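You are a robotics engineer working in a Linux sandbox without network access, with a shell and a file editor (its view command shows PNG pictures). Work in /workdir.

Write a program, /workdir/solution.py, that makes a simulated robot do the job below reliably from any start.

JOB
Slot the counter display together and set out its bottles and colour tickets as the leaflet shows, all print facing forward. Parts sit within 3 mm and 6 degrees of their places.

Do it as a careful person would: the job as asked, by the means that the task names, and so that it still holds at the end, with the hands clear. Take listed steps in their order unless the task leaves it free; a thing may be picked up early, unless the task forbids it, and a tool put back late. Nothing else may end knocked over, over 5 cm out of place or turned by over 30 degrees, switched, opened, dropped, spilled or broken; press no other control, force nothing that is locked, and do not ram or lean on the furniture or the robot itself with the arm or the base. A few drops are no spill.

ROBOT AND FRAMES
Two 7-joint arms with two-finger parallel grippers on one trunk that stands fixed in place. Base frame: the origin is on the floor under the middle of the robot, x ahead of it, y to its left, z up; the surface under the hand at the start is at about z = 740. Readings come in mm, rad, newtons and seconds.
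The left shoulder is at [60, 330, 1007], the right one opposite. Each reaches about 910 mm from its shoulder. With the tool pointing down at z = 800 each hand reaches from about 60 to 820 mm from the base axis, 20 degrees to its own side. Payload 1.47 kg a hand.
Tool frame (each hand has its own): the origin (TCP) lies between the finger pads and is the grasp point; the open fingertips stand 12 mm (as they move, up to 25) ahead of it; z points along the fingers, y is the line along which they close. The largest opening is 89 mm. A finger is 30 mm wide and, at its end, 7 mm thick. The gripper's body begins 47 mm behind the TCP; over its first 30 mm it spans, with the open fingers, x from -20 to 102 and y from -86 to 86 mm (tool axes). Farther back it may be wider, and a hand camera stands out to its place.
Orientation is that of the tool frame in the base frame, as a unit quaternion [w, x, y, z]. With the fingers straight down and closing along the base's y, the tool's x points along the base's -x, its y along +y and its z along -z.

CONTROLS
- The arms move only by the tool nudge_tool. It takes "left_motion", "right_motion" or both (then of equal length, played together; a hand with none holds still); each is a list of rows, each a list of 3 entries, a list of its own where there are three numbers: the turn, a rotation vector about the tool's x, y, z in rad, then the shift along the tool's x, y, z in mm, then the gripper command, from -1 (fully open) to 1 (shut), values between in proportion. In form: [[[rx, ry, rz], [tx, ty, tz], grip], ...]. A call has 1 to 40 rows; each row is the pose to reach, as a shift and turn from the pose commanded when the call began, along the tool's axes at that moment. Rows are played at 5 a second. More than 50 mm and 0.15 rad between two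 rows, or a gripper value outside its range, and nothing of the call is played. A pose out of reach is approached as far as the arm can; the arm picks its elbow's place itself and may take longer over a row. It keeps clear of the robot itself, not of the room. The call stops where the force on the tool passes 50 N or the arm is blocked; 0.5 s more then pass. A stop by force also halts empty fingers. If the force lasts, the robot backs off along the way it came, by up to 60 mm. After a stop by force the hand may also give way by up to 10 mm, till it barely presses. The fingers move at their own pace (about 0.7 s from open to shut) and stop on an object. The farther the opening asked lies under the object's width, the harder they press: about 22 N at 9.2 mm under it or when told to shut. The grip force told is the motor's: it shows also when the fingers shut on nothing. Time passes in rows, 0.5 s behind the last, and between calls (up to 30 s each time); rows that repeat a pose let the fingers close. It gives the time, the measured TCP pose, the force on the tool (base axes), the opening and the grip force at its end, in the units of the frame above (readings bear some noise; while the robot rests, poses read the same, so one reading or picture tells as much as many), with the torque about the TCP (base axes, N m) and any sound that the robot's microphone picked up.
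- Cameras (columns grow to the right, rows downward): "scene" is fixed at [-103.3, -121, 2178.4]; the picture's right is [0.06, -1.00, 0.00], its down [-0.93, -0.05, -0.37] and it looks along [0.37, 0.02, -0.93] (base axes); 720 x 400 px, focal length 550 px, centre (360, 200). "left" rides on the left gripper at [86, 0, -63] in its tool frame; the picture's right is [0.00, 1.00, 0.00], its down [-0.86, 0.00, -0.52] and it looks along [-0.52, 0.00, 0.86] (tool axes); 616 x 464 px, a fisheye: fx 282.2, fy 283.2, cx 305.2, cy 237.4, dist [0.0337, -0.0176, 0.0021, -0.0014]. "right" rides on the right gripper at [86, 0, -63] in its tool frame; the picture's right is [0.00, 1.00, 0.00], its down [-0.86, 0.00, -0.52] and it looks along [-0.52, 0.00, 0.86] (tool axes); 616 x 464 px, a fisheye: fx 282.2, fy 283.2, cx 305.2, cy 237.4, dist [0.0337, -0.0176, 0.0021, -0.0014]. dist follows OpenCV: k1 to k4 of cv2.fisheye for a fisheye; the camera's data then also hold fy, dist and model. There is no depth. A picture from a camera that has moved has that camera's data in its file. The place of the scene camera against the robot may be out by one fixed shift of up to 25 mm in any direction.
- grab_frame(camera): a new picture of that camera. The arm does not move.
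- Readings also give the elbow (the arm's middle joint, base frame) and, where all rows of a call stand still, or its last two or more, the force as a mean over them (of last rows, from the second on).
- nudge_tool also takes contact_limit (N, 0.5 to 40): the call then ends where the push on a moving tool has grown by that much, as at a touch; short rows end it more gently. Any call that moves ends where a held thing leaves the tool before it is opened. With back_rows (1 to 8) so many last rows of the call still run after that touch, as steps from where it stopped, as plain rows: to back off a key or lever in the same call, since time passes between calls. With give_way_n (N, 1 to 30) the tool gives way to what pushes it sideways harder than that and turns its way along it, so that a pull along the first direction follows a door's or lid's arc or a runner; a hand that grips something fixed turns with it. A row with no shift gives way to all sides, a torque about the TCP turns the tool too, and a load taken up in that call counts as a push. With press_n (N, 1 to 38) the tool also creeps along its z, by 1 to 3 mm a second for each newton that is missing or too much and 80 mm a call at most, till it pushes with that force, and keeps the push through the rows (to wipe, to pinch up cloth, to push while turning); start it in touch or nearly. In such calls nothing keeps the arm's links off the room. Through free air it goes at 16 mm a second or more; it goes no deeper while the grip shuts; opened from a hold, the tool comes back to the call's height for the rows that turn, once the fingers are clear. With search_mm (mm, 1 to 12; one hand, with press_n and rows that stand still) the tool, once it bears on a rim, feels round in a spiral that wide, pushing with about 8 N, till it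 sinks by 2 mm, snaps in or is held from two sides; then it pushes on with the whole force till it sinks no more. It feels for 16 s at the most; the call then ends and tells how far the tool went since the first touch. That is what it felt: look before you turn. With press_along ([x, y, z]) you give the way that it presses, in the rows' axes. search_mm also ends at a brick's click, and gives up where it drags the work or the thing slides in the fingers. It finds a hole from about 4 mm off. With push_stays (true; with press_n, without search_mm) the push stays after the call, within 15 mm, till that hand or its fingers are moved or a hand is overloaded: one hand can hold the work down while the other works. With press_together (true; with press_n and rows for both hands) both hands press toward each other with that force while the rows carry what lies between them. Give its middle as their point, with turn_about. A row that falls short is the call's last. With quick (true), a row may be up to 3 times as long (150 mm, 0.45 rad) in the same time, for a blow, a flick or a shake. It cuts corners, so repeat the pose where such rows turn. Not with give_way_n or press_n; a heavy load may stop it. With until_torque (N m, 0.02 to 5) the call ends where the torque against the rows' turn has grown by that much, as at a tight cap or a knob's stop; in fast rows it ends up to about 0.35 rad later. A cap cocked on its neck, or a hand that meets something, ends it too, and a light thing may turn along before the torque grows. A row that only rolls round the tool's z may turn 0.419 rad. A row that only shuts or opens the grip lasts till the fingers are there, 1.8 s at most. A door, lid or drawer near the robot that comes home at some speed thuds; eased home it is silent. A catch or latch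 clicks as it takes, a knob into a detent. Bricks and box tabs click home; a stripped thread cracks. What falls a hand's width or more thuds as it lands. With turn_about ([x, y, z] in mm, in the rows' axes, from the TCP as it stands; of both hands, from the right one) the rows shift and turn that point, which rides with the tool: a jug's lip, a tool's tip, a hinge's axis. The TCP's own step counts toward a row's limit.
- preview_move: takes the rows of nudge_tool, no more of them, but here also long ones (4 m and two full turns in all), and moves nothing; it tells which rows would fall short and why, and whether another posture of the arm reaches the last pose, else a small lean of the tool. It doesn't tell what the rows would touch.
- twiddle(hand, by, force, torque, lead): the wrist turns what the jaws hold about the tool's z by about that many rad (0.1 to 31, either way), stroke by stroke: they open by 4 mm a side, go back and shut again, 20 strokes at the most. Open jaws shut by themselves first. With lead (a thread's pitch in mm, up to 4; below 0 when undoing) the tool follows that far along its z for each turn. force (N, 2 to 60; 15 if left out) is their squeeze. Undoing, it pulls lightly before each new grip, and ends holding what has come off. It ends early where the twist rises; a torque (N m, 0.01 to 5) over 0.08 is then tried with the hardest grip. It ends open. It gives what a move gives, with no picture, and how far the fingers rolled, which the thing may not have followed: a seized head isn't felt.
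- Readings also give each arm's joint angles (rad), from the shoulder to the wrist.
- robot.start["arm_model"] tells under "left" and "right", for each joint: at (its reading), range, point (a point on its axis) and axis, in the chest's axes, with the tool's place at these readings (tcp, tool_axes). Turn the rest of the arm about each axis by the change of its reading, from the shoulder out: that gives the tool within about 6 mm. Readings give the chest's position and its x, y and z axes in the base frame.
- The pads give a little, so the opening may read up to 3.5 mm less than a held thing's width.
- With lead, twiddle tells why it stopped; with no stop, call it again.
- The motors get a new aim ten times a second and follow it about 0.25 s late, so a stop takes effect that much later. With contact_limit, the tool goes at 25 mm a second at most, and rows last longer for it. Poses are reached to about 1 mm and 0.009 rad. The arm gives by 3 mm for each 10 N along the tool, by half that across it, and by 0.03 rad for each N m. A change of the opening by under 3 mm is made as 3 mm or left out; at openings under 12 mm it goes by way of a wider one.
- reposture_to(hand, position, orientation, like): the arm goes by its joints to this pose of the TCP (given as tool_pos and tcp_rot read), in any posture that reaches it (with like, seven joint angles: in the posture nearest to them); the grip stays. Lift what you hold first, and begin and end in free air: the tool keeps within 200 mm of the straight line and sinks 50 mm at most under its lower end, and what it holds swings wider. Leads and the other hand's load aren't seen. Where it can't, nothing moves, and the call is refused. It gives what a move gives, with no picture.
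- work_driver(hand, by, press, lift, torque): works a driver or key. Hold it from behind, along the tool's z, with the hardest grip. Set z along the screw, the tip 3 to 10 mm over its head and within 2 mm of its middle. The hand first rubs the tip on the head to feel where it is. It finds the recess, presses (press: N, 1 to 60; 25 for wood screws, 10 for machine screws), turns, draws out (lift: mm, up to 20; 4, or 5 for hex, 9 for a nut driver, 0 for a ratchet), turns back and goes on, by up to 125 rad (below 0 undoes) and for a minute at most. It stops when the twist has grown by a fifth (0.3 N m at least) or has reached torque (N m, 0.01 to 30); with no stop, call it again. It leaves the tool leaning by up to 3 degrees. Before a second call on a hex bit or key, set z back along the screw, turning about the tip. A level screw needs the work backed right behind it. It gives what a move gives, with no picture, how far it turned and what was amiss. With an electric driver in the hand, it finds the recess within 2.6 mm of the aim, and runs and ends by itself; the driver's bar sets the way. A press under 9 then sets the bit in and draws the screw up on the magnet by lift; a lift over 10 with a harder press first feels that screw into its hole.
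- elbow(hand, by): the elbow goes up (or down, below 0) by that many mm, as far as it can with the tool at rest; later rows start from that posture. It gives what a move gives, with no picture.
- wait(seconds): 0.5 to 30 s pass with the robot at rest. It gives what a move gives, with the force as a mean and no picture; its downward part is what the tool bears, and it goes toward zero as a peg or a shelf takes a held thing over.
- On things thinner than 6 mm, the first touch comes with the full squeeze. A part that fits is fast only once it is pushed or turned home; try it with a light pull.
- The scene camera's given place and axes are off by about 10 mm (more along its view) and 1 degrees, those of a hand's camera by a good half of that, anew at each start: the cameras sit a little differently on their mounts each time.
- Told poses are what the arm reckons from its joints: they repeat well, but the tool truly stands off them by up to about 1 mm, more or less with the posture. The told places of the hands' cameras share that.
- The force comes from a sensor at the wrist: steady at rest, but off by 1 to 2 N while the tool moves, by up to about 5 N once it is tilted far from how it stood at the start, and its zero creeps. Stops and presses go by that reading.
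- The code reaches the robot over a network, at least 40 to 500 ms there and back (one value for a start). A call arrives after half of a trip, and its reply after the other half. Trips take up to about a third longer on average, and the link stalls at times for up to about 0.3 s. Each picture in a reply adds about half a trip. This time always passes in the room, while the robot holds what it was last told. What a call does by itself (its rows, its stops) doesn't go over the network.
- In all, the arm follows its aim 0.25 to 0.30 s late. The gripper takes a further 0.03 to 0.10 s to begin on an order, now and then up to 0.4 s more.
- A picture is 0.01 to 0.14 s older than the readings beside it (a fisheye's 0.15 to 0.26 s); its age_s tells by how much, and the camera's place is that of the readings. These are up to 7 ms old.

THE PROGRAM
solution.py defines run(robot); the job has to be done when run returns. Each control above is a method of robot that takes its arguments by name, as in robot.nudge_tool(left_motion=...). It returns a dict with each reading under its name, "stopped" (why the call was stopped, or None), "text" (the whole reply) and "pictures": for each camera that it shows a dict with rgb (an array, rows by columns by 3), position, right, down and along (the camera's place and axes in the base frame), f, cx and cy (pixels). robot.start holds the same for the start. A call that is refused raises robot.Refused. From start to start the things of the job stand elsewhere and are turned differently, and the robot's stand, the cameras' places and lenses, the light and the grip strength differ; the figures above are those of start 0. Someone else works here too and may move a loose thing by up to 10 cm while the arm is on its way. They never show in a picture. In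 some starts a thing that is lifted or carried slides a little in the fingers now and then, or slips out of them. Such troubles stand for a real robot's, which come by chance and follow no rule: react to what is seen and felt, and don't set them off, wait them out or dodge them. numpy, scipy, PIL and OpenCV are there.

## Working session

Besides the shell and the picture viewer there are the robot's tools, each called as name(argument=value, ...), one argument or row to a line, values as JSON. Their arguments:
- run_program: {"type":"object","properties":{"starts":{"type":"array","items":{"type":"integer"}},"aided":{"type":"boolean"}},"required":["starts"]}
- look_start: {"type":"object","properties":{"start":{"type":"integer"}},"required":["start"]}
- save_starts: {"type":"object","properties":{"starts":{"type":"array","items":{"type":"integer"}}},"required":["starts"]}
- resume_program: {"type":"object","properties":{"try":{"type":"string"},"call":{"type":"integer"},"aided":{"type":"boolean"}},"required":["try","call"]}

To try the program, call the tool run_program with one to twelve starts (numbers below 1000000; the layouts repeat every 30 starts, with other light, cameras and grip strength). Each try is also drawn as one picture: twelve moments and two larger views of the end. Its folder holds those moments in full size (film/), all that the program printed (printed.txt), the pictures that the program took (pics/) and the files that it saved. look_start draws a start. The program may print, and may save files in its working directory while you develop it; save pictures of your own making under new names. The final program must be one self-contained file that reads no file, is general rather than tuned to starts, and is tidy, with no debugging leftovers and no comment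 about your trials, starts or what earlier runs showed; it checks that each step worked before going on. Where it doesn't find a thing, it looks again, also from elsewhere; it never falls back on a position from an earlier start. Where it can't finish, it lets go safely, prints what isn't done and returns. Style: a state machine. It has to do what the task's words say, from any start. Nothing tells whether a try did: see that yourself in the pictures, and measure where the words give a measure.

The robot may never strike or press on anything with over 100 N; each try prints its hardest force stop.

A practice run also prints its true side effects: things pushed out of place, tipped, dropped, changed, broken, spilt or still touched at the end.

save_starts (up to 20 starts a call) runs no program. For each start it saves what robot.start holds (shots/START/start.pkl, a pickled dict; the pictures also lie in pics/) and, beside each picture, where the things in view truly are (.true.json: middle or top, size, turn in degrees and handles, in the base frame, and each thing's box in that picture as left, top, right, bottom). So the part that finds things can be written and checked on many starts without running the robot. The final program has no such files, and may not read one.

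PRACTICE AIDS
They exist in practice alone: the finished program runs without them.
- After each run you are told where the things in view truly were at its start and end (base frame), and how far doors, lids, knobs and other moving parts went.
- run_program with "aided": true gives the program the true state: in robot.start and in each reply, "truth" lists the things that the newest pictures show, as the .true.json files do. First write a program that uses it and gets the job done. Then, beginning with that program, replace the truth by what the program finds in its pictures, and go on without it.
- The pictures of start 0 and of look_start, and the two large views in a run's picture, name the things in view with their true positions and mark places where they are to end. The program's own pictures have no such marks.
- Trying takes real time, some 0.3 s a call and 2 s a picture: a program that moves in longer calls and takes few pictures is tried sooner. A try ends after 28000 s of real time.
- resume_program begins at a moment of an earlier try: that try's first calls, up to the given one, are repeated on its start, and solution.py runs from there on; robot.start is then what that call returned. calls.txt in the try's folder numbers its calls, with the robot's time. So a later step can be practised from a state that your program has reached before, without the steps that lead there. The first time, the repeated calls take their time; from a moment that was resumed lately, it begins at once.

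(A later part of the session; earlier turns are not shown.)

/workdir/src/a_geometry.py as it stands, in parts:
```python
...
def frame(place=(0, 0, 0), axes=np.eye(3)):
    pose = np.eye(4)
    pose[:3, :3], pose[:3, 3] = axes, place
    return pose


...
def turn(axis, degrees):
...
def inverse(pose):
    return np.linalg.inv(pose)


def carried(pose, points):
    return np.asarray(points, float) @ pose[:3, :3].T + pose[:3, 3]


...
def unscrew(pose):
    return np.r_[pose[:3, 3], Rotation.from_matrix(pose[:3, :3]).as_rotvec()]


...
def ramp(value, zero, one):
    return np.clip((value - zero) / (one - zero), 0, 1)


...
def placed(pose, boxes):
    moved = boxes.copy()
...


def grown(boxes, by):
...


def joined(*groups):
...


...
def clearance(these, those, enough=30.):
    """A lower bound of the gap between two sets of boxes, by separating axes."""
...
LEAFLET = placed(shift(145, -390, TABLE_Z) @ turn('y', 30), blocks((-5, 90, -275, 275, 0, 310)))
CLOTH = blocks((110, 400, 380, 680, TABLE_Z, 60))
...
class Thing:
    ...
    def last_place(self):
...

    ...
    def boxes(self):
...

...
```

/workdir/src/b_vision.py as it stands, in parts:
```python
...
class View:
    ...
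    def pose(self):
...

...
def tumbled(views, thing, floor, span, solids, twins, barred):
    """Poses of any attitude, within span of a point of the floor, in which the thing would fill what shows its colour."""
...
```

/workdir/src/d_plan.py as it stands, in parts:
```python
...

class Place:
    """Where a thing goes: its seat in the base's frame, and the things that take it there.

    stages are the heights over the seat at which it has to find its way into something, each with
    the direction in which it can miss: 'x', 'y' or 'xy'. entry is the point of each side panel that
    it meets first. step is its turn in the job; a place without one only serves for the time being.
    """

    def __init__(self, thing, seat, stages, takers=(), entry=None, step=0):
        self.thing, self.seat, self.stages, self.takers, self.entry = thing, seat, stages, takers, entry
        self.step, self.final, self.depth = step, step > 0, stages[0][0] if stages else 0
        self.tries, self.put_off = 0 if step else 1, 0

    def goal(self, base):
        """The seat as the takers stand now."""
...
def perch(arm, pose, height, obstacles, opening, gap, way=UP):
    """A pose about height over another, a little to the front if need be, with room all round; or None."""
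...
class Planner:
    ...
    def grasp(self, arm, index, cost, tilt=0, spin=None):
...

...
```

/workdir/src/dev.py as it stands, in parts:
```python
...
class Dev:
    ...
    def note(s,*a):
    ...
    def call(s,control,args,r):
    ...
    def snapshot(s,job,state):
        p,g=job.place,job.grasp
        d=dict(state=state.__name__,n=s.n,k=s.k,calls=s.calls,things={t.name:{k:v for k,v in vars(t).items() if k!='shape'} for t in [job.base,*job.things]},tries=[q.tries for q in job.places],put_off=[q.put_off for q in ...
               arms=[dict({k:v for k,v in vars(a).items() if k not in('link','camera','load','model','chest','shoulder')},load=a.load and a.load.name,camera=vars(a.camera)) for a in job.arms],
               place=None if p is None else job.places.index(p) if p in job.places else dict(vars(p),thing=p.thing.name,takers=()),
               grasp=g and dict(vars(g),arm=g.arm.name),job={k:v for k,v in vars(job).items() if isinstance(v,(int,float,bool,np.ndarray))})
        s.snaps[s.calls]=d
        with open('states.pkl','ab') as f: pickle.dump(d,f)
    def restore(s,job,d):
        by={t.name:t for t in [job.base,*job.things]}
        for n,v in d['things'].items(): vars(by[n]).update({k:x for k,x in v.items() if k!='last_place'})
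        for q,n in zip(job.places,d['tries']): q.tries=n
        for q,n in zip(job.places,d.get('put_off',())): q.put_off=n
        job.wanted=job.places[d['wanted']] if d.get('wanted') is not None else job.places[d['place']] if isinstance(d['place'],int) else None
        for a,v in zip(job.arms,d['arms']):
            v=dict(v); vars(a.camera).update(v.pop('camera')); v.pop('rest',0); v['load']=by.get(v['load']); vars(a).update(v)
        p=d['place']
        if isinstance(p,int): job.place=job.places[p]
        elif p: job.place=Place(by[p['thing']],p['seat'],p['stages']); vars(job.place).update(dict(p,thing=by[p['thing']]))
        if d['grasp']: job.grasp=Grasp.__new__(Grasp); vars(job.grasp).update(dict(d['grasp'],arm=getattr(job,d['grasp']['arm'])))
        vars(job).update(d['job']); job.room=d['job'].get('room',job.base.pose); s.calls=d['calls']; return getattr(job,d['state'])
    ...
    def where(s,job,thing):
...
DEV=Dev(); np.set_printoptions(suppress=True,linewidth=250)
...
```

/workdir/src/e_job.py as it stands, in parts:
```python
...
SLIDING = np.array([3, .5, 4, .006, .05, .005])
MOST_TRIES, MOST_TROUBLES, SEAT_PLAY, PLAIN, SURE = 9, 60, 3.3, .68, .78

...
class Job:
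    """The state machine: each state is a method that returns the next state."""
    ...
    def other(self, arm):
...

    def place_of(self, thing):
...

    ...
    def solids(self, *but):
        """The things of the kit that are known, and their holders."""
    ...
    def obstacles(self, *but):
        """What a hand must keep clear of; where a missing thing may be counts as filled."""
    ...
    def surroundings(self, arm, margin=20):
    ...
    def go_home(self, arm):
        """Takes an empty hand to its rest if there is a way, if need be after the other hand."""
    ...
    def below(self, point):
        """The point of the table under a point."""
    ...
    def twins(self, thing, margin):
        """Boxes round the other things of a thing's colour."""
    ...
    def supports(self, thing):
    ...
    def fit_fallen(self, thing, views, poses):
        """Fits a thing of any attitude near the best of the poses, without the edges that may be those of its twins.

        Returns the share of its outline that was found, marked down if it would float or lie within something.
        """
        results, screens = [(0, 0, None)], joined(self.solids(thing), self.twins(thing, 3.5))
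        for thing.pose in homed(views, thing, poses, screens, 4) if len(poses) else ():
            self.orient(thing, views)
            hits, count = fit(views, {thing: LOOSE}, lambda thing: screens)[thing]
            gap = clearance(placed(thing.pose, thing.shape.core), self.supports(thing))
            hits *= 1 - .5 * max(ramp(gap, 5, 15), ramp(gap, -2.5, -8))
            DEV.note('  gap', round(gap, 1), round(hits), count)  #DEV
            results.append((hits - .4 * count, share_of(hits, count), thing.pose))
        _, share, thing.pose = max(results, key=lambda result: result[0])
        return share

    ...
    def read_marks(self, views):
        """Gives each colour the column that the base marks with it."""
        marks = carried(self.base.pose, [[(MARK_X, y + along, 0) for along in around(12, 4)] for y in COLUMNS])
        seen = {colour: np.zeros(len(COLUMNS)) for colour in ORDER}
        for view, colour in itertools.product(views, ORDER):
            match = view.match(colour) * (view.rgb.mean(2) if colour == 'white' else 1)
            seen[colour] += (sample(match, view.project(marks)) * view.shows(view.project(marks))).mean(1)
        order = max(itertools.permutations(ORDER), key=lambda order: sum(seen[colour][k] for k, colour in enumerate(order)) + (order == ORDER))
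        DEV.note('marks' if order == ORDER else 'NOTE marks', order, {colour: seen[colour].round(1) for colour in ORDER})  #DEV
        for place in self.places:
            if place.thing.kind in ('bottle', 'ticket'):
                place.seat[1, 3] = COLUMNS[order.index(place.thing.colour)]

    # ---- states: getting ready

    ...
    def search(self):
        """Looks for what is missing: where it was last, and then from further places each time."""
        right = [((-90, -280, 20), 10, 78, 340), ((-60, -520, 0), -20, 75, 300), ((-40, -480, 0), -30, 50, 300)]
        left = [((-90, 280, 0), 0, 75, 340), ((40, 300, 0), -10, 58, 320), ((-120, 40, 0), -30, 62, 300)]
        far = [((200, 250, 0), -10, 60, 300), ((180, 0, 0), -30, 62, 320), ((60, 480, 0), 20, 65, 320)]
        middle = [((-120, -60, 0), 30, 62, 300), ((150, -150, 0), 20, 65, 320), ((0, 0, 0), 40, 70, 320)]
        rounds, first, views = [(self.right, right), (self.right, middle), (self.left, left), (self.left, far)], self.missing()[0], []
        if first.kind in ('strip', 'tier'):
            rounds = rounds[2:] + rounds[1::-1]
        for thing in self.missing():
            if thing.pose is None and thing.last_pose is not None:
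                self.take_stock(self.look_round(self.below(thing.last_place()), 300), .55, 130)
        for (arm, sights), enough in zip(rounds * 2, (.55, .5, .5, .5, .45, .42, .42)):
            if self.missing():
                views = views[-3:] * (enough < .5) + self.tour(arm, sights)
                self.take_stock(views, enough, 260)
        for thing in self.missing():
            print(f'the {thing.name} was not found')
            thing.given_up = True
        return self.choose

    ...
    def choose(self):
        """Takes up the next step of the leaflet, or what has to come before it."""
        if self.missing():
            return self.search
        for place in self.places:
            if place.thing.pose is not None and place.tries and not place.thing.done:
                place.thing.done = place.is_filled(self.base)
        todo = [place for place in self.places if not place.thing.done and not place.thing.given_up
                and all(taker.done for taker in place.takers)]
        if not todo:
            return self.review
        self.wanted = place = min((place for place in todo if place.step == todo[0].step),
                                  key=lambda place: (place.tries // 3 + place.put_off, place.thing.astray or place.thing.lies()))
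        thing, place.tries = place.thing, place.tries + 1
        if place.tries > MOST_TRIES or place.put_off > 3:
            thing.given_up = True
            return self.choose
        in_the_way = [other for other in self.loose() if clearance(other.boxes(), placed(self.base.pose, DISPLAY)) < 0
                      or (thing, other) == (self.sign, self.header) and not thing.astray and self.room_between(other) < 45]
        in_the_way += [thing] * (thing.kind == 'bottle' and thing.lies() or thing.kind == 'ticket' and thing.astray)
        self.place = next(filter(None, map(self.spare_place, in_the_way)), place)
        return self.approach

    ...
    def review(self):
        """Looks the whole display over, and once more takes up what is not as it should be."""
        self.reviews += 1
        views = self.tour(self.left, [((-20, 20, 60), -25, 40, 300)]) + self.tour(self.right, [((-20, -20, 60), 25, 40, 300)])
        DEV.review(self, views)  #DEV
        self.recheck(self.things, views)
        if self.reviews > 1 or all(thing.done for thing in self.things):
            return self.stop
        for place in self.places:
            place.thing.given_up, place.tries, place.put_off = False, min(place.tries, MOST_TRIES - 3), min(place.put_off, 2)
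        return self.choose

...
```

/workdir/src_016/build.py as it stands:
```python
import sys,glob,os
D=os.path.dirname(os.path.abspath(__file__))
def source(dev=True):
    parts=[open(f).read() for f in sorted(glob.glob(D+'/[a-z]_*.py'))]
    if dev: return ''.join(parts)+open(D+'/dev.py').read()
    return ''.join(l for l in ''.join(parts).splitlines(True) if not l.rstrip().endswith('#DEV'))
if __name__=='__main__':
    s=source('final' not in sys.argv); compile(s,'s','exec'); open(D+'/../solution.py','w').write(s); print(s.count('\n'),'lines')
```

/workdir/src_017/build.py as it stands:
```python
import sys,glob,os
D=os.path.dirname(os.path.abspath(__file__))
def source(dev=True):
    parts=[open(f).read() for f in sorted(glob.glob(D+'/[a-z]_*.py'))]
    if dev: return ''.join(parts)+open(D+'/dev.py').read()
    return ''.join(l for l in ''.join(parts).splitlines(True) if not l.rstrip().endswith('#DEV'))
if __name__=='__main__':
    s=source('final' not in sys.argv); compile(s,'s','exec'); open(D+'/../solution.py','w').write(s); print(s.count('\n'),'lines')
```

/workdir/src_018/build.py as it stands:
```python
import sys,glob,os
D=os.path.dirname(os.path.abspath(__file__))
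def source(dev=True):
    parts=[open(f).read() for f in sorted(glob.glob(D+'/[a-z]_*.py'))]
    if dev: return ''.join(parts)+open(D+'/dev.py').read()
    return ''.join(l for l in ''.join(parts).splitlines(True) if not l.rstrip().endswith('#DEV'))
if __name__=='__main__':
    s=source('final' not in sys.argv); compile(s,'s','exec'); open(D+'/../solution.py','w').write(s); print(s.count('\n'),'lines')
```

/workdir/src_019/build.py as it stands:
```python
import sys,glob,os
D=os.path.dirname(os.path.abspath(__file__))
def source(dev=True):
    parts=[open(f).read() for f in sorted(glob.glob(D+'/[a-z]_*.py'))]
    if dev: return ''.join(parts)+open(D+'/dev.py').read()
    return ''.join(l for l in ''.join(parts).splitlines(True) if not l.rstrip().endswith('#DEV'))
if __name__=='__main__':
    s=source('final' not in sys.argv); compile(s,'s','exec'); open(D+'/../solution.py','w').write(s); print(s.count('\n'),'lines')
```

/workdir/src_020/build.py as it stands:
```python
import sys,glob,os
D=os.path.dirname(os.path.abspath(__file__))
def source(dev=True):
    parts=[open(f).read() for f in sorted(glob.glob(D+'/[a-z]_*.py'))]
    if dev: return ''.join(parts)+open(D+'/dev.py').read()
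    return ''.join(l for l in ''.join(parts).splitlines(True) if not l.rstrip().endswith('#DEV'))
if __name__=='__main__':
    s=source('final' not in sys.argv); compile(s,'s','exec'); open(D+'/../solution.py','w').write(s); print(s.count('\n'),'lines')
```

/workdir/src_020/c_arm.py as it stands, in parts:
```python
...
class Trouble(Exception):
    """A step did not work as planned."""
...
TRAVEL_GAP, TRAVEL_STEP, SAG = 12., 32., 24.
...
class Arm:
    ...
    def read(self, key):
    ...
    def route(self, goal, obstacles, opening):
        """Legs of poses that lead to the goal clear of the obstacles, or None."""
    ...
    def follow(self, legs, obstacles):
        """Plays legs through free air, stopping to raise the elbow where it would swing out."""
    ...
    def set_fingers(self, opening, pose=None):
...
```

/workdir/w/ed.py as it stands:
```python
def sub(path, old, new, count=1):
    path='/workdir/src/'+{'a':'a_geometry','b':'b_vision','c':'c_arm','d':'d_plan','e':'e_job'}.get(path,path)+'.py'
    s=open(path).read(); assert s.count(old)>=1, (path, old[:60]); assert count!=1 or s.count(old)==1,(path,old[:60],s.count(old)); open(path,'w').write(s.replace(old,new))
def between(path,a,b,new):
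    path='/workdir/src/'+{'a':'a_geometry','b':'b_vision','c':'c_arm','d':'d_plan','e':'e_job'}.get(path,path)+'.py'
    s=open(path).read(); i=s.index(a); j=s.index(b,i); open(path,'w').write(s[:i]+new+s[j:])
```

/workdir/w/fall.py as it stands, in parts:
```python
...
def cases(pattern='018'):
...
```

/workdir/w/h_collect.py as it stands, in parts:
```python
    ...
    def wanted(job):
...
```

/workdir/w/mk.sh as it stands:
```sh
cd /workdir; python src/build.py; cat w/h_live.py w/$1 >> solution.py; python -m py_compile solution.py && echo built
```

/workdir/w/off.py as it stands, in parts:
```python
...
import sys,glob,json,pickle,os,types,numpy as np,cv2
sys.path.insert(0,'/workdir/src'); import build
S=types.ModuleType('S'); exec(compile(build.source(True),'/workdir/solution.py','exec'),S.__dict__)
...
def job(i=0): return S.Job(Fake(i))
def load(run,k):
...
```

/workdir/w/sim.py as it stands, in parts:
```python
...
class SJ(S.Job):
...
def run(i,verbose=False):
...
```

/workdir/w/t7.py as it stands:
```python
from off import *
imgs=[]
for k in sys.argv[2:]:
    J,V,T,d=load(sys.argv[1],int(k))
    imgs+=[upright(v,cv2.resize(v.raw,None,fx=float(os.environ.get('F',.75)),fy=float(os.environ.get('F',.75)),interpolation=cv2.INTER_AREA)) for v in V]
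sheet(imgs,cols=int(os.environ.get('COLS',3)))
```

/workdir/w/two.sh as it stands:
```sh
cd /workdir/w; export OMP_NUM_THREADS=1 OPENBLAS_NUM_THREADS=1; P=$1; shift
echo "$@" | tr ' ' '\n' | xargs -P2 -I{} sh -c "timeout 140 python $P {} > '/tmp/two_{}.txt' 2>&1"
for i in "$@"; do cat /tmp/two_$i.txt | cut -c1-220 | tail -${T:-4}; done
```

View /workdir/w/a.png

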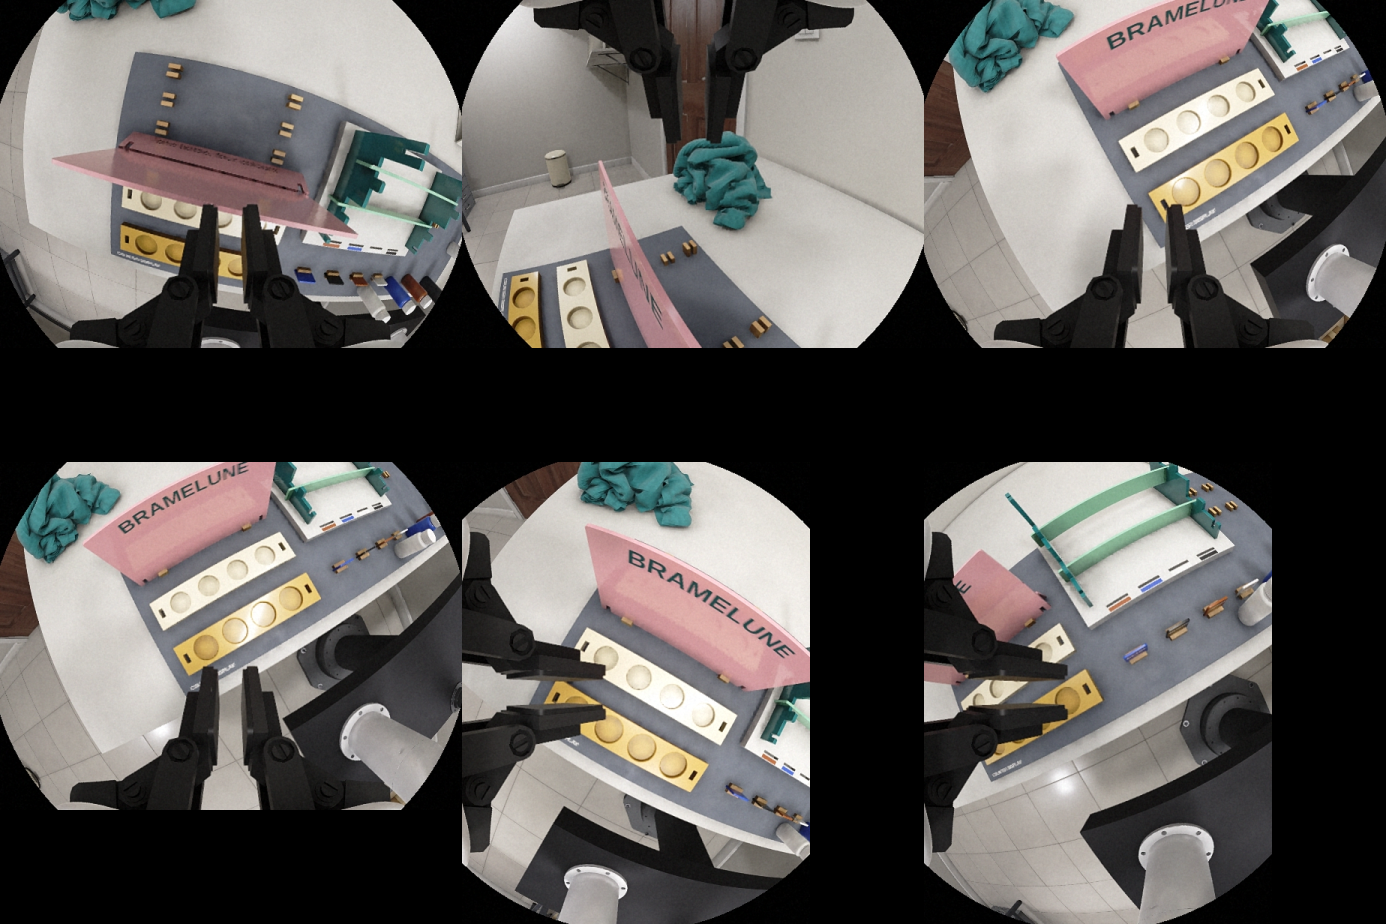

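```bash
cd /workdir/w; cat > e3.py <<'E'
from ed import *
sub('d',"""        self.tries, self.put_off = 0 if step else 1, 0
""","""        self.tries, self.put_off, self.revived = 0 if step else 1, 0, False

    def revive(self):
        \"\"\"Allows a few more tries.\"\"\"
        self.tries, self.put_off = min(self.tries, MOST_TRIES - 3), min(self.put_off, 2)
        self.thing.given_up, self.revived = False, True
""")
sub('d',"""class Place:""","""MOST_TRIES = 9


class Place:""")
sub('e',"MOST_TRIES, MOST_TROUBLES, SEAT_PLAY, PLAIN, SURE = 9, 60,","MOST_TROUBLES, SEAT_PLAY, PLAIN, SURE = 60,")
sub('e',"            place.thing.given_up, place.tries, place.put_off = False, min(place.tries, MOST_TRIES - 3), min(place.put_off, 2)\n","            place.revive()\n")
sub('e',"""        self.wanted = place = min(""","""        for place in self.places:
            if place.thing.given_up and not place.revived and place.step < todo[0].step - 1:
                place.revive()
                return self.choose
        self.wanted = place = min(""")
sub('e','''"""Takes up the next step of the leaflet, or what has to come before it."""''','''"""Takes up the next step of the leaflet, or what has to come before it; what was given up is tried again a step later."""''')
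sub('e',"left = [((-90, 280, 0), 0, 75, 340), ((40, 300, 0), -10, 58, 320), ((-120, 40, 0), -30, 62, 300)]","left = [((-90, 280, 0), 0, 75, 340), ((40, 300, 0), -10, 58, 320), ((50, 290, 0), 180, 78, 300), ((-120, 40, 0), -30, 62, 300)]")
sub('dev',"put_off=[q.put_off for q in job.places],","put_off=[(q.put_off,q.revived) for q in job.places],")
sub('dev',"q.put_off=n\n","q.put_off,q.revived=n\n")
E
python e3.py; cat > sim3.py <<'E'
"""reverse order within step 2"""
from sim import *
init=SJ.__init__
def i2(s,r):
    init(s,r); s.places[2].put_off=1; s.places[3].put_off=int(os.environ.get('R',0))
    s.review=lambda:None; s.places[6].step=0
    ch=s.choose
    def c():
        return None if all(t.done or t.given_up for t in s.things[:5]) else ch()
    c.__name__='choose'; s.choose=c; s.places[6].step=4
SJ.__init__=i2
for i in sys.argv[1:]:
    if i!='v': run(int(i),'v' in sys.argv)
E
T=5 bash two.sh sim.py 0 3 11 16;  T=5 bash two.sh sim3.py 0 3 11 16; R=1 T=5 bash two.sh sim3.py 0 11
```

```text
L0 [532.  -5.] undone [] troubles 0 clock 1358 cpu 39 sw 65 49 (9, 1) {}
   plan cream tier 0 9.4 left [-16.  26.  30.] 89 -90 17.0  lean 0 6
L3 [632. 145.] undone [] troubles 0 clock 1401 cpu 44 sw 55 33 (10, 1) {}
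L11 [532. 145.] undone [] troubles 0 clock 1571 cpu 49 sw 55 57 (10, 1) {}
   plan header sign 0 15.1 left [  0.  96. 127.] 90 90 4  lean 72 0
L16 [682.  -5.] undone [] troubles 0 clock 1205 cpu 34 sw 58 23 (5, 1) {}
   plan front sign 0 12.5 left [ 0.  0. 37.] 90 90 4  lean 0 0
L0 [532.  -5.] undone ['header sign', 'cream tier', 'gold tier'] troubles 0 clock 536 cpu 20 sw 65 22 (9, 1) {}
   plan front sign 0 12.5 left [ 0.  0. 37.] 90 90 4  lean 0 0
L3 [632. 145.] undone ['header sign', 'cream tier', 'gold tier'] troubles 0 clock 514 cpu 22 sw 53 15 (10, 1) {}
   plan front sign 0 12.5 left [ 0.  0. 37.] 90 90 4  lean 0 0
L11 [532. 145.] undone ['header sign', 'cream tier', 'gold tier'] troubles 0 clock 581 cpu 23 sw 71 32 (10, 1) {}
   plan front sign 0 12.5 left [ 0.  0. 37.] 90 90 4  lean 0 0
L16 [682.  -5.] undone ['header sign', 'cream tier', 'gold tier'] troubles 0 clock 404 cpu 16 sw 50 11 (2, 0) {}
   plan front sign 0 12.5 left [ 0.  0. 37.] 90 90 4  lean 0 0
L0 [532.  -5.] undone ['header sign', 'cream tier', 'gold tier'] troubles 0 clock 524 cpu 20 sw 65 21 (9, 1) {}
   plan front sign 0 12.5 left [ 0.  0. 37.] 90 90 4  lean 0 0
L11 [532. 145.] undone ['header sign', 'cream tier', 'gold tier'] troubles 0 clock 589 cpu 20 sw 71 31 (13, 2) {}
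```

```bash
cd /workdir/w; cat > h_live.py <<'E'

# ---- practice harness: lets a carried part fall, to practise the recovery
def harness(job, wanted, rng):
    carry=job.carry
    def dropping():
        arm,place=job.grasp.arm,job.place
        if job.grasp.spin is None or place.thing.astray or not place.final or place.thing.name in SEEN: return carry()
        SEEN.append(place.thing.name)
        if not wanted(job): return carry()
        target=place.goal(job.base)@turn('z',job.grasp.spin); arm.sag=SAG
        hover=perch(arm,target@arm.grip,place.depth+18+SAG,job.obstacles(),None,9)
        legs=hover is not None and arm.route(hover,job.surroundings(arm),arm.read('opening'))
        if not legs:
            job.go_home(job.other(arm))
            legs=hover is not None and arm.route(hover,job.surroundings(arm),arm.read('opening'))
        if not legs: return carry()
        poses=[p for l in legs for p in l]; k=min(len(poses)-1,int(rng.integers(2,8)) if rng.random()<.6 else int(rng.uniform(.3,1)*len(poses))); j=max(0,k-4)
        if j: arm.follow([poses[:j]],job.surroundings(arm))
        here=arm.pose; rows=[unscrew(inverse(here)@p) for p in (poses+[poses[-1]]*3)[j:k+2]]
        DEV.note('NOTE harness drop',place.thing.name,k,len(poses),carried(inverse(job.room)@poses[k]@inverse(arm.grip),(0,0,0)).round())
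        job.link.call('nudge_tool',**{arm.name+'_motion':[[r[3:].tolist(),r[:3].tolist(),float(1-2*(arm.width+16)/89) if j+n>=k else 1.] for n,r in enumerate(rows)]})
        arm.asked_axes=arm.pose[:3,:3]; place.thing.pose=arm.pose@inverse(arm.grip); arm.set_fingers(0)
        raise Trouble('harness: nothing fell')
    dropping.__name__='carry'; job.carry=dropping
SEEN=[]
def run(robot):
    job=Job(robot); rng=np.random.default_rng(int(abs(sum(robot.start['left_tool_pos']))*10))
    setup(job,rng)
    job.run(job.raise_arms)
E
cat > h2.py <<'E'
def setup(job,rng):
    early=rng.random()<.55
    odds={'panel':.35,'strip':.6,'tier':.6} if early else {'bottle':.4,'ticket':.65}
    DEV.note('NOTE profile','early' if early else 'late')
    harness(job,lambda j:rng.random()<odds.get(j.place.thing.kind,0)*(.3 if j.place.thing is j.header else 1),rng)
    choose=job.choose
    def limited():
        if early and all(t.done or t.given_up and job.place_of(t).revived for t in job.things[:8]) or DEV.clock>4200: return job.stop
        return choose()
    limited.__name__='choose'; job.choose=limited; job.review=job.stop
E
bash mk.sh h2.py; cp -r ../src ../src_021
```

```text
2317 lines
built
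```

```bash
cd /workdir/w; export OMP_NUM_THREADS=1; (timeout 560 python v2.py $(seq 0 2 35) > /tmp/va.txt 2>&1 &  timeout 560 python v2.py $(seq 1 2 35) > /tmp/vb.txt 2>&1; wait); sort -n /tmp/va.txt /tmp/vb.txt | sed -E 's/ +gap [-0-9. ]+//g' | cut -c1-190
```

```text
0 018_60 3 5gap 1.0 550 676gap -2.0 226 660 found left side panel [0.2, -0.75] [  18.1 -128.9    0.6] r[-0.2  0.  -0.3] err [-0.   1.  -1.5] tilt 0 [] mine 0 7 s
1 018_60 5 5 found right side panel [0.82] [  18.8 -216.2  -17.5] r[-0.1  0.  -0.1] err [-0.3  0.7 -1.7] tilt 0 [] mine 0 0 s
2 018_62 3 5gap -1.6 612 729gap -1.4 554 667 found left side panel [-0.77] [-11.    7.6   1.4] r[-88.6  13.3 -12.8] err [-0.3 -0.1 -1.7] tilt 90 [] mine 89 6 s
3 018_62 5 5gap -1.7 303 332gap -1.6 336 369 found right side panel [-0.85] [-10.6   7.8   1.8] r[-89.8  12.9 -13. ] err [-0.2  0.2 -2.6] tilt 90 [] mine 90 6 s
4 018_64 3 5gap -0.4 552 706gap 0.8 282 709 found left side panel [-0.71] [  7.2 -74.3  -0.8] r[ 0.1  0.1 -0.2] err [ 1.1 -0.1 -0.3] tilt 0 [] mine 0 5 s
5 018_64 5 5gap -0.6 458 675gap -14.3 169 463 found right side panel [-0.61] [  7.3 -74.5  -0.8] r[ 0.1  0.  -0.2] err [ 1.1 -0.3 -0.4] tilt 0 [] mine 0 7 s
6 018_66 3 5gap -9.5 246 551gap -9.6 247 550 found left side panel [0.19, -0.38] None [] mine False 5 s
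7 018_66 5 5gap -0.1 529 691gap -3.3 203 682 found right side panel [0.22, 0.66, -0.7] [  18.3 -169.1  -11.9] r[20.6  0.2 -0.2] err [-0.1  0.1 -0.7] tilt 21 [] mine 21 6 s
8 018_67 7 5gap -1.1 372 746gap -2.0 304 752 found right side panel [-0.72] [  18.8 -196.6   -7.1] r[-81.3  -0.2   0.8] err [ 0.7 -0.8 -0.6] tilt 82 [] mine 81 5 s
9 018_69 11 5gap -0.7 441 490gap -0.7 442 490 found middle rail [-0.83] [-8.8 -0.   9.7] r[-4.1 -0.8  0.9] err [0.4 0.9 0.4] tilt 4 [] mine 4 5 s
10 018_69 13 5gap -0.8 448 480gap -0.8 448 480 found rear rail [-0.86] [-9.   0.1  9.4] r[-4.2 -0.1  0.9] err [0.4 0.1 0.1] tilt 4 [] mine 4 6 s
11 018_69 15 5gap 0.1 618 684gap 0.1 618 684 found header sign [-0.83] [-22.  288.9  -3.6] r[ -0.  -90.3   0.2] err [0.  0.5 0.4] tilt 90 ['print header sign [0, None]'] mine 90 6 s
12 018_69 19 5 found front sign [0.86] [ 57.4 290.4 -17.8] r[ 0.  -0.4 -0.1] err [0.3 0.3 0.7] tilt 0 [] mine 0 0 s
13 018_70 3 5gap -0.8 676 770gap -0.6 680 779 found left side panel [-0.81] [14.1 -9.   2.4] r[-89.5   0.5   0.1] err [-0.   0.4 -0.9] tilt 90 [] mine 90 4 s
14 018_70 5 5gap -0.2 626 745gap -2.1 404 744 found right side panel [-0.77] [  21.1 -203.4   -8.1] r[-81.3   0.3   0.2] err [ 0.6  0.1 -1.1] tilt 82 [] mine 81 5 s
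15 018_71 11 5gap -0.3 464 522gap -0.2 465 522 found middle rail [0.33, -0.82] [-16.9  57.   23.4] r[   0.6   17.5 -178.8] err [0.6 0.5 0.2] tilt 11 [] mine 11 5 s
16 018_71 13 5gap -2.7 352 421gap -8.3 157 424 found rear rail [-0.76] [ 38.3 143.5  49.3] r[-32.3  37.5  -7.9] err [ 0.7  0.3 -0.4] tilt 50 [] mine 50 5 s
17 018_71 15 3gap -2.7 322 353gap -14.8 75 334 found header sign [0.23, -0.83] [ 23.8 289.5 -10.9] r[-1.4 28.5 -5. ] err [0.5 0.2 0.2] tilt 29 ['print header sign [None, 10]'] mine 29 5 s
18 018_71 17 3gap 30.0 82 313gap 30.0 75 283 found front sign [0.13, 0.06] None ['print front sign [10, None]'] mine False 5 s
19 018_71 19 5gap -17.6 302 659gap -17.0 79 374 found cream tier [0.15, 0.29, 0.32, 0.33, -0.39] None [] mine False 38 s
20 018_71 21 5 found gold tier [0.86] [-138.6  253.9  -18.4] r[-0.1 -0.1  1. ] err [ 0.9  0.3 -0.5] tilt 0 [] mine 0 7 s
21 018_72 3 5 found left side panel [0.84] [  17.  -170.   -18.3] r[ 4.3 -0.  -0.1] err [ 0.2 -0.9 -0.1] tilt 4 [] mine 4 0 s
22 018_72 5 5 found right side panel [0.78] [  16.8 -170.   -18. ] r[ 4.2  0.1 -0.2] err [ 0.1 -0.9  0.2] tilt 4 [] mine 4 0 s
23 018_73 3 5gap -0.7 666 759gap -0.9 664 756 found left side panel [0.18, -0.81] [  4.6 -44.9   2.1] r[-89.5   8.1  -8. ] err [-0.5  0.5 -0.4] tilt 90 [] mine 90 4 s
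24 018_73 5 5 found right side panel [0.84] [  18.8 -215.8  -18.1] r[-0.2  0.  -0.1] err [ 0.  -0.  -0.3] tilt 0 [] mine 0 0 s
25 018_74 39 5 found tall amber bottle [0.84] [  -6.  -275.9  -17.6] r[ 0.  -0.1  0. ] err [-0.8  0.3  0.3] tilt 0 [] mine 0 1 s
26 018_74 50 5 found small amber bottle [0.81] [-109.3 -175.5  -17.5] r[0.2 0.1 0. ] err [-0.8  0.6  0.8] tilt 0 [] mine 0 0 s
27 018_74 52 5 found small blue bottle [0.23, 0.2, 0.16, 0.18, 0.86] [-139.  -123.9   -2.2] r[ 90.5  52.4 -90.7] err [-0.5  0.2  0.3] tilt 90 [] mine 90 1 s
28 018_74 54 5 found small white bottle [0.89] [-163.  -334.2  -18. ] r[-0.  -0.1 -0. ] err [-0.8  0.1  0.6] tilt 0 [] mine 0 7 s
29 018_74 56 5gap 2.9 307 384gap 3.2 299 382 found small black bottle [0.18, 0.16, 0.15, 0.14, 0.76, 0.76, 0.76, 0.43, -0.72] [ -61.7 -298.8   -2.1] r[ 55.2  77.  -55.1] err [-0.6  0.1  0.5]
30 018_74 58 5gap 0.1 212 230gap 0.3 208 230 found amber ticket [-0.83] [-172.9  -44.6   -0.9] r[89.5 -0.7 -1.1]  ['print amber ticket [None, None, None, None, 1, 1, 72, 0]'] mine 89 4 s
31 018_74 60 5gap 0.4 226 230gap 0.5 226 230 found blue ticket [-0.89] [-123.    49.    -0.5] r[90.1  0.2  0.4]  ['print blue ticket [None, None, None, None, 21, 1, 1, 5]'] mine 90 4 s
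32 018_74 62 5 found white ticket [0.24, 0.38, 0.9] [-160.7  -96.2  -17.9] r[ 0.  -0.7  0.1]  [] mine 1 0 s
33 018_74 64 5gap -1.2 182 220gap -1.1 182 220 found black ticket [-0.76] [-146.7   20.5   -2. ] r[-91.6   2.4  -1.2]  ['print black ticket [None, None, None, None, 49, 5, 1, 6]'] mine 92 5 
34 018_75 3 5gap -0.5 612 737gap -0.7 554 680 found left side panel [-0.76] [-11.4  47.1   2.6] r[-87.7  25.  -25.1] err [ 0.  -0.8  0.1] tilt 90 [] mine 90 4 s
35 018_75 5 5 found right side panel [0.83] [  18.  -216.3  -18.5] r[ 0.   0.1 -0.1] err [ 0.7 -0.4  0.4] tilt 0 [] mine 0 0 s
```

```bash
cd /workdir/w; export OMP_NUM_THREADS=1; sed -e 's#/workdir/src#/workdir/src_020#' off.py > /tmp/off.py; cp fall.py v2.py /tmp/; cat ../src/build.py; (cd /tmp; python v2.py 6 18 19 | cut -c1-200); python t7.py 018_66 3; cp a.png b.png; python t7.py 018_71 17 19
```

```text
import sys,glob,os
D=os.path.dirname(os.path.abspath(__file__))
def source(dev=True):
    parts=[open(f).read() for f in sorted(glob.glob(D+'/[a-z]_*.py'))]
    if dev: return ''.join(parts)+open(D+'/dev.py').read()
    return ''.join(l for l in ''.join(parts).splitlines(True) if not l.rstrip().endswith('#DEV'))
if __name__=='__main__':
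    s=source('final' not in sys.argv); compile(s,'s','exec'); open(D+'/../solution.py','w').write(s); print(s.count('\n'),'lines')
6 018_66 3 5 found left side panel [0.19, -0.8] [  18.1 -168.7  -11.4] r[21.3  0.  -0.2] err [-0.4  0.6 -0.6] tilt 22 [] mine 21 5 s
18 018_71 17 3 found front sign [0.13, -0.52] None ['print front sign [None, 0]'] mine False 5 s
19 018_71 19 5 found cream tier [0.15, 0.29, 0.32, 0.33, -0.84] [-55.4  88.6   5.4] r[   1.4    0.1 -176. ] err [ 1.1  0.1 -0.6] tilt 0 [] mine 1 44 s
```

View /workdir/w/a.png

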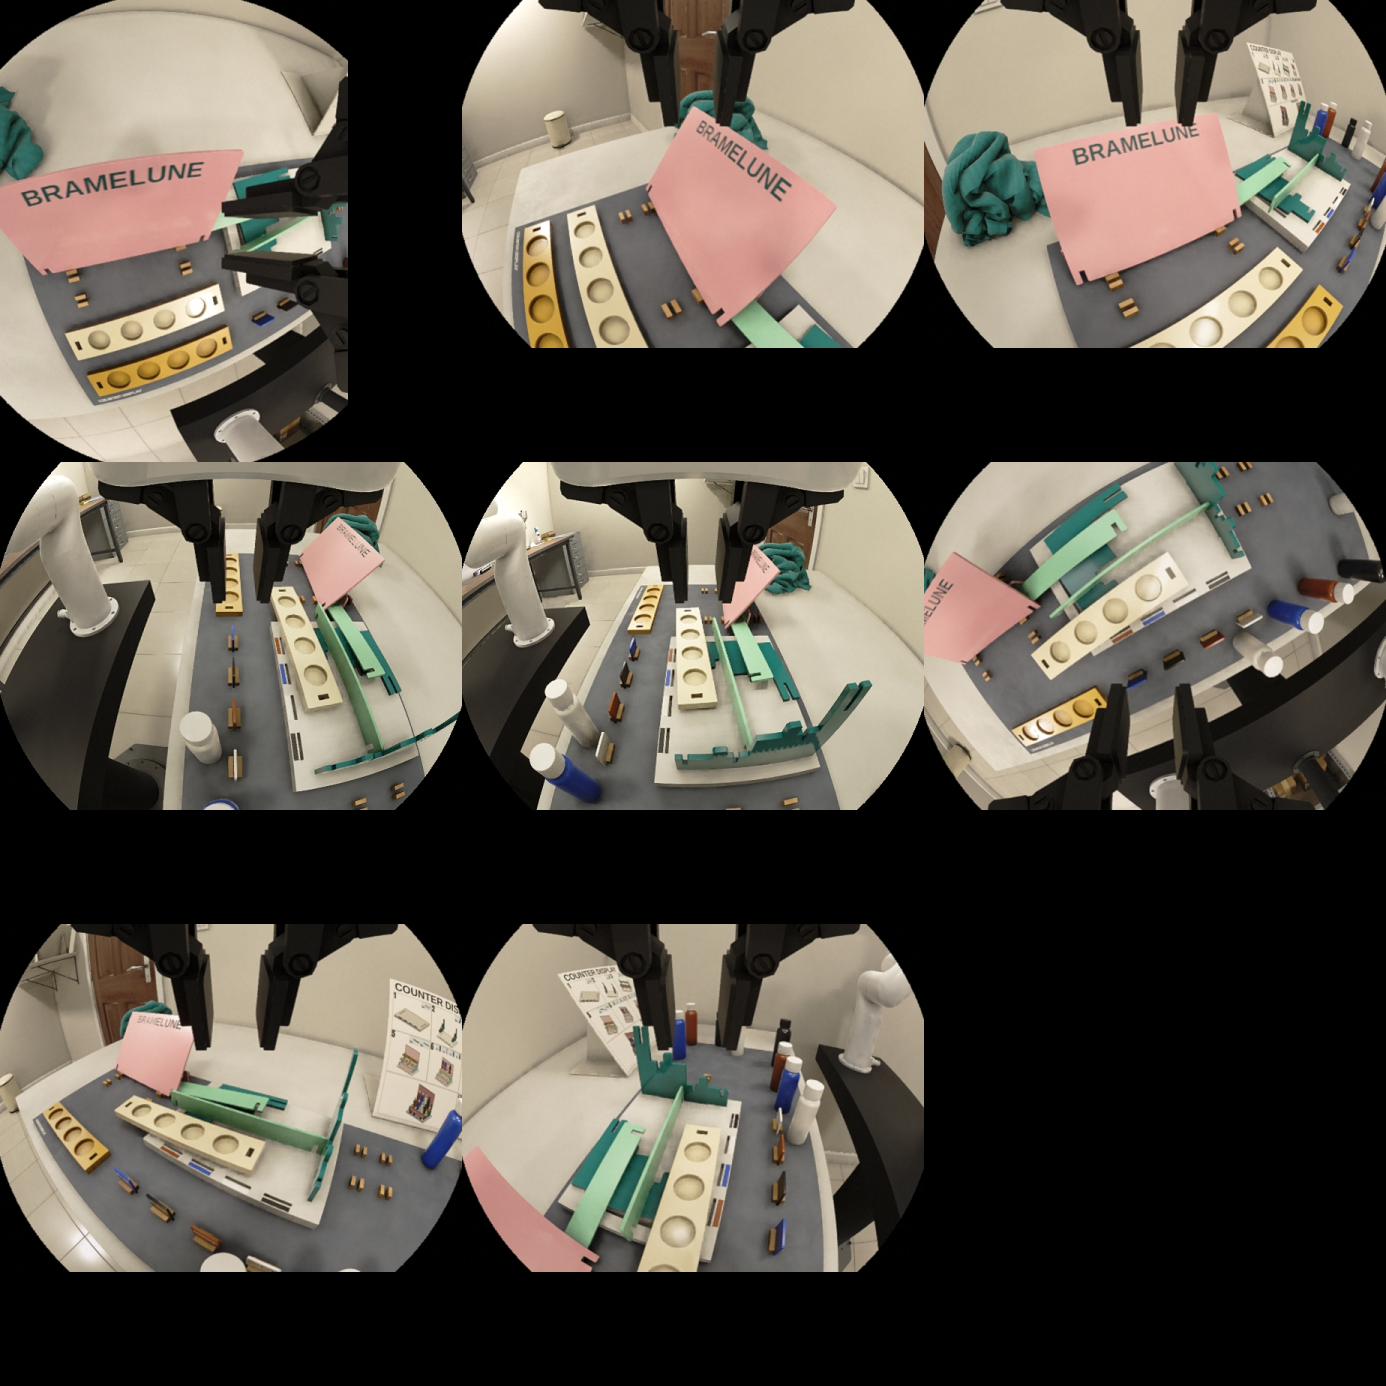

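```bash
cd /workdir/w; export OMP_NUM_THREADS=1; cat > t8.py <<'E'
from fall import *
C=cases()
for i in (6,19):
    run,k=C[i]; J,V,T,d=load(run,k); t=T[0]
    t.pose=None; t.last_pose=frame(d['extra']['last'])@J.room@inverse(frame(J.room[:3,3]))@frame(-t.shape.middle); S.DEV.truth=d['extra']['truth']
    others=J.solids(t); barred = joined(grown(others, 3), placed(J.room, joined(LEAFLET, *[CLOTH] * (t.colour == 'teal'))))
    for tw in (J.twins(t,1.5),joined()):
        P=tumbled(V,t,J.below(t.last_place()),130,J.supports(t),tw,barred); print(len(P),J.fit_fallen(t,V,P),S.DEV.where(J,t))
E
python t8.py
```

```text
  gap -9.5 244 550
  gap -9.5 246 550
  gap -5.1 199 568
  gap -1.6 343 571
7800 0.5924006908462867 [  18.2 -169.1  -11.6] r[17.8 -0.4  0.5] err [-0.8  4.3  0.7] tilt 22
  gap -9.6 243 547
  gap -9.7 246 550
  gap -9.6 235 528
  gap -9.6 244 548
7800 0.4413082437275986 [  18.1 -168.7  -11.7] r[21.3  0.2 -0.1] err [-0.4  0.6 -0.9] tilt 22
  gap -17.5 291 636
  gap -17.3 293 635
  gap -17.6 302 659
  gap -19.1 88 385
7800 0.45528771384136857 [-55.5  88.6   5.5] r[  -0.3    0.  -176. ] err [ 1.1  0.  -0.5] tilt 0
  gap -17.6 302 659
  gap -17.5 292 636
  gap -17.5 302 659
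  gap -17.5 290 636
7800 0.4527736131934033 [-55.3  88.6   5.4] r[ 0.1 -1.   4. ] err [ 1.1  0.1 -0.6] tilt 0
```

```bash
cd /workdir/w; export OMP_NUM_THREADS=1; python - <<'E'
from ed import *
sub('e',"""            gap = clearance(placed(thing.pose, thing.shape.core), self.supports(thing))
            hits *= 1 - .5 * max(ramp(gap, 5, 15), ramp(gap, -2.5, -8))
            DEV.note('  gap', round(gap, 1), round(hits), count)  #DEV
""","""            hits *= 1 - .5 * ramp(clearance(thing.boxes(), self.supports(thing)), 5, 15)
""")
sub('e',"marked down if it would float or lie within something.","marked down if it would float.")
E
python v2.py 6 19 | cut -c1-200;  T=6 bash two.sh t6.py 020_100:55 020_101:25 020_101:34 020_101:31:260 020_101:39:260 020_101:27:260; bash mk.sh h2.py; rm -rf ../src_021; cp -r ../src ../src_021
```

```text
6 018_66 3 5 found left side panel [0.19, -0.82] [  18.1 -168.7  -11.5] r[21.4  0.1 -0.2] err [-0.4  0.6 -0.7] tilt 22 [] mine 21 5 s
19 018_71 19 5 found cream tier [0.15, 0.29, 0.32, 0.33, -0.85] [-55.3  88.6   5.4] r[ 0.1 -1.   4. ] err [ 1.1  0.1 -0.6] tilt 0 [] mine 1 42 s
020_100:55 5 found white ticket [0.3, 0.23, -0.8] [-101.2  -51.2    0. ] r[92.5 -1.  -1.1]  14 s
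020_101:25 3 found front sign [0.06] None 5 s
020_101:34 3 found front sign [0.5, 0.06] None 6 s
020_101:31:260 6 found front sign [0.06] None 9 s
020_101:39:260 6 found front sign [0.31, 0.06] None 10 s
020_101:27:260 3 found front sign [-0.69] [ 20.6 356.   97.2] r[119.8  14.8  -2.3]  5 s
2315 lines
built
```

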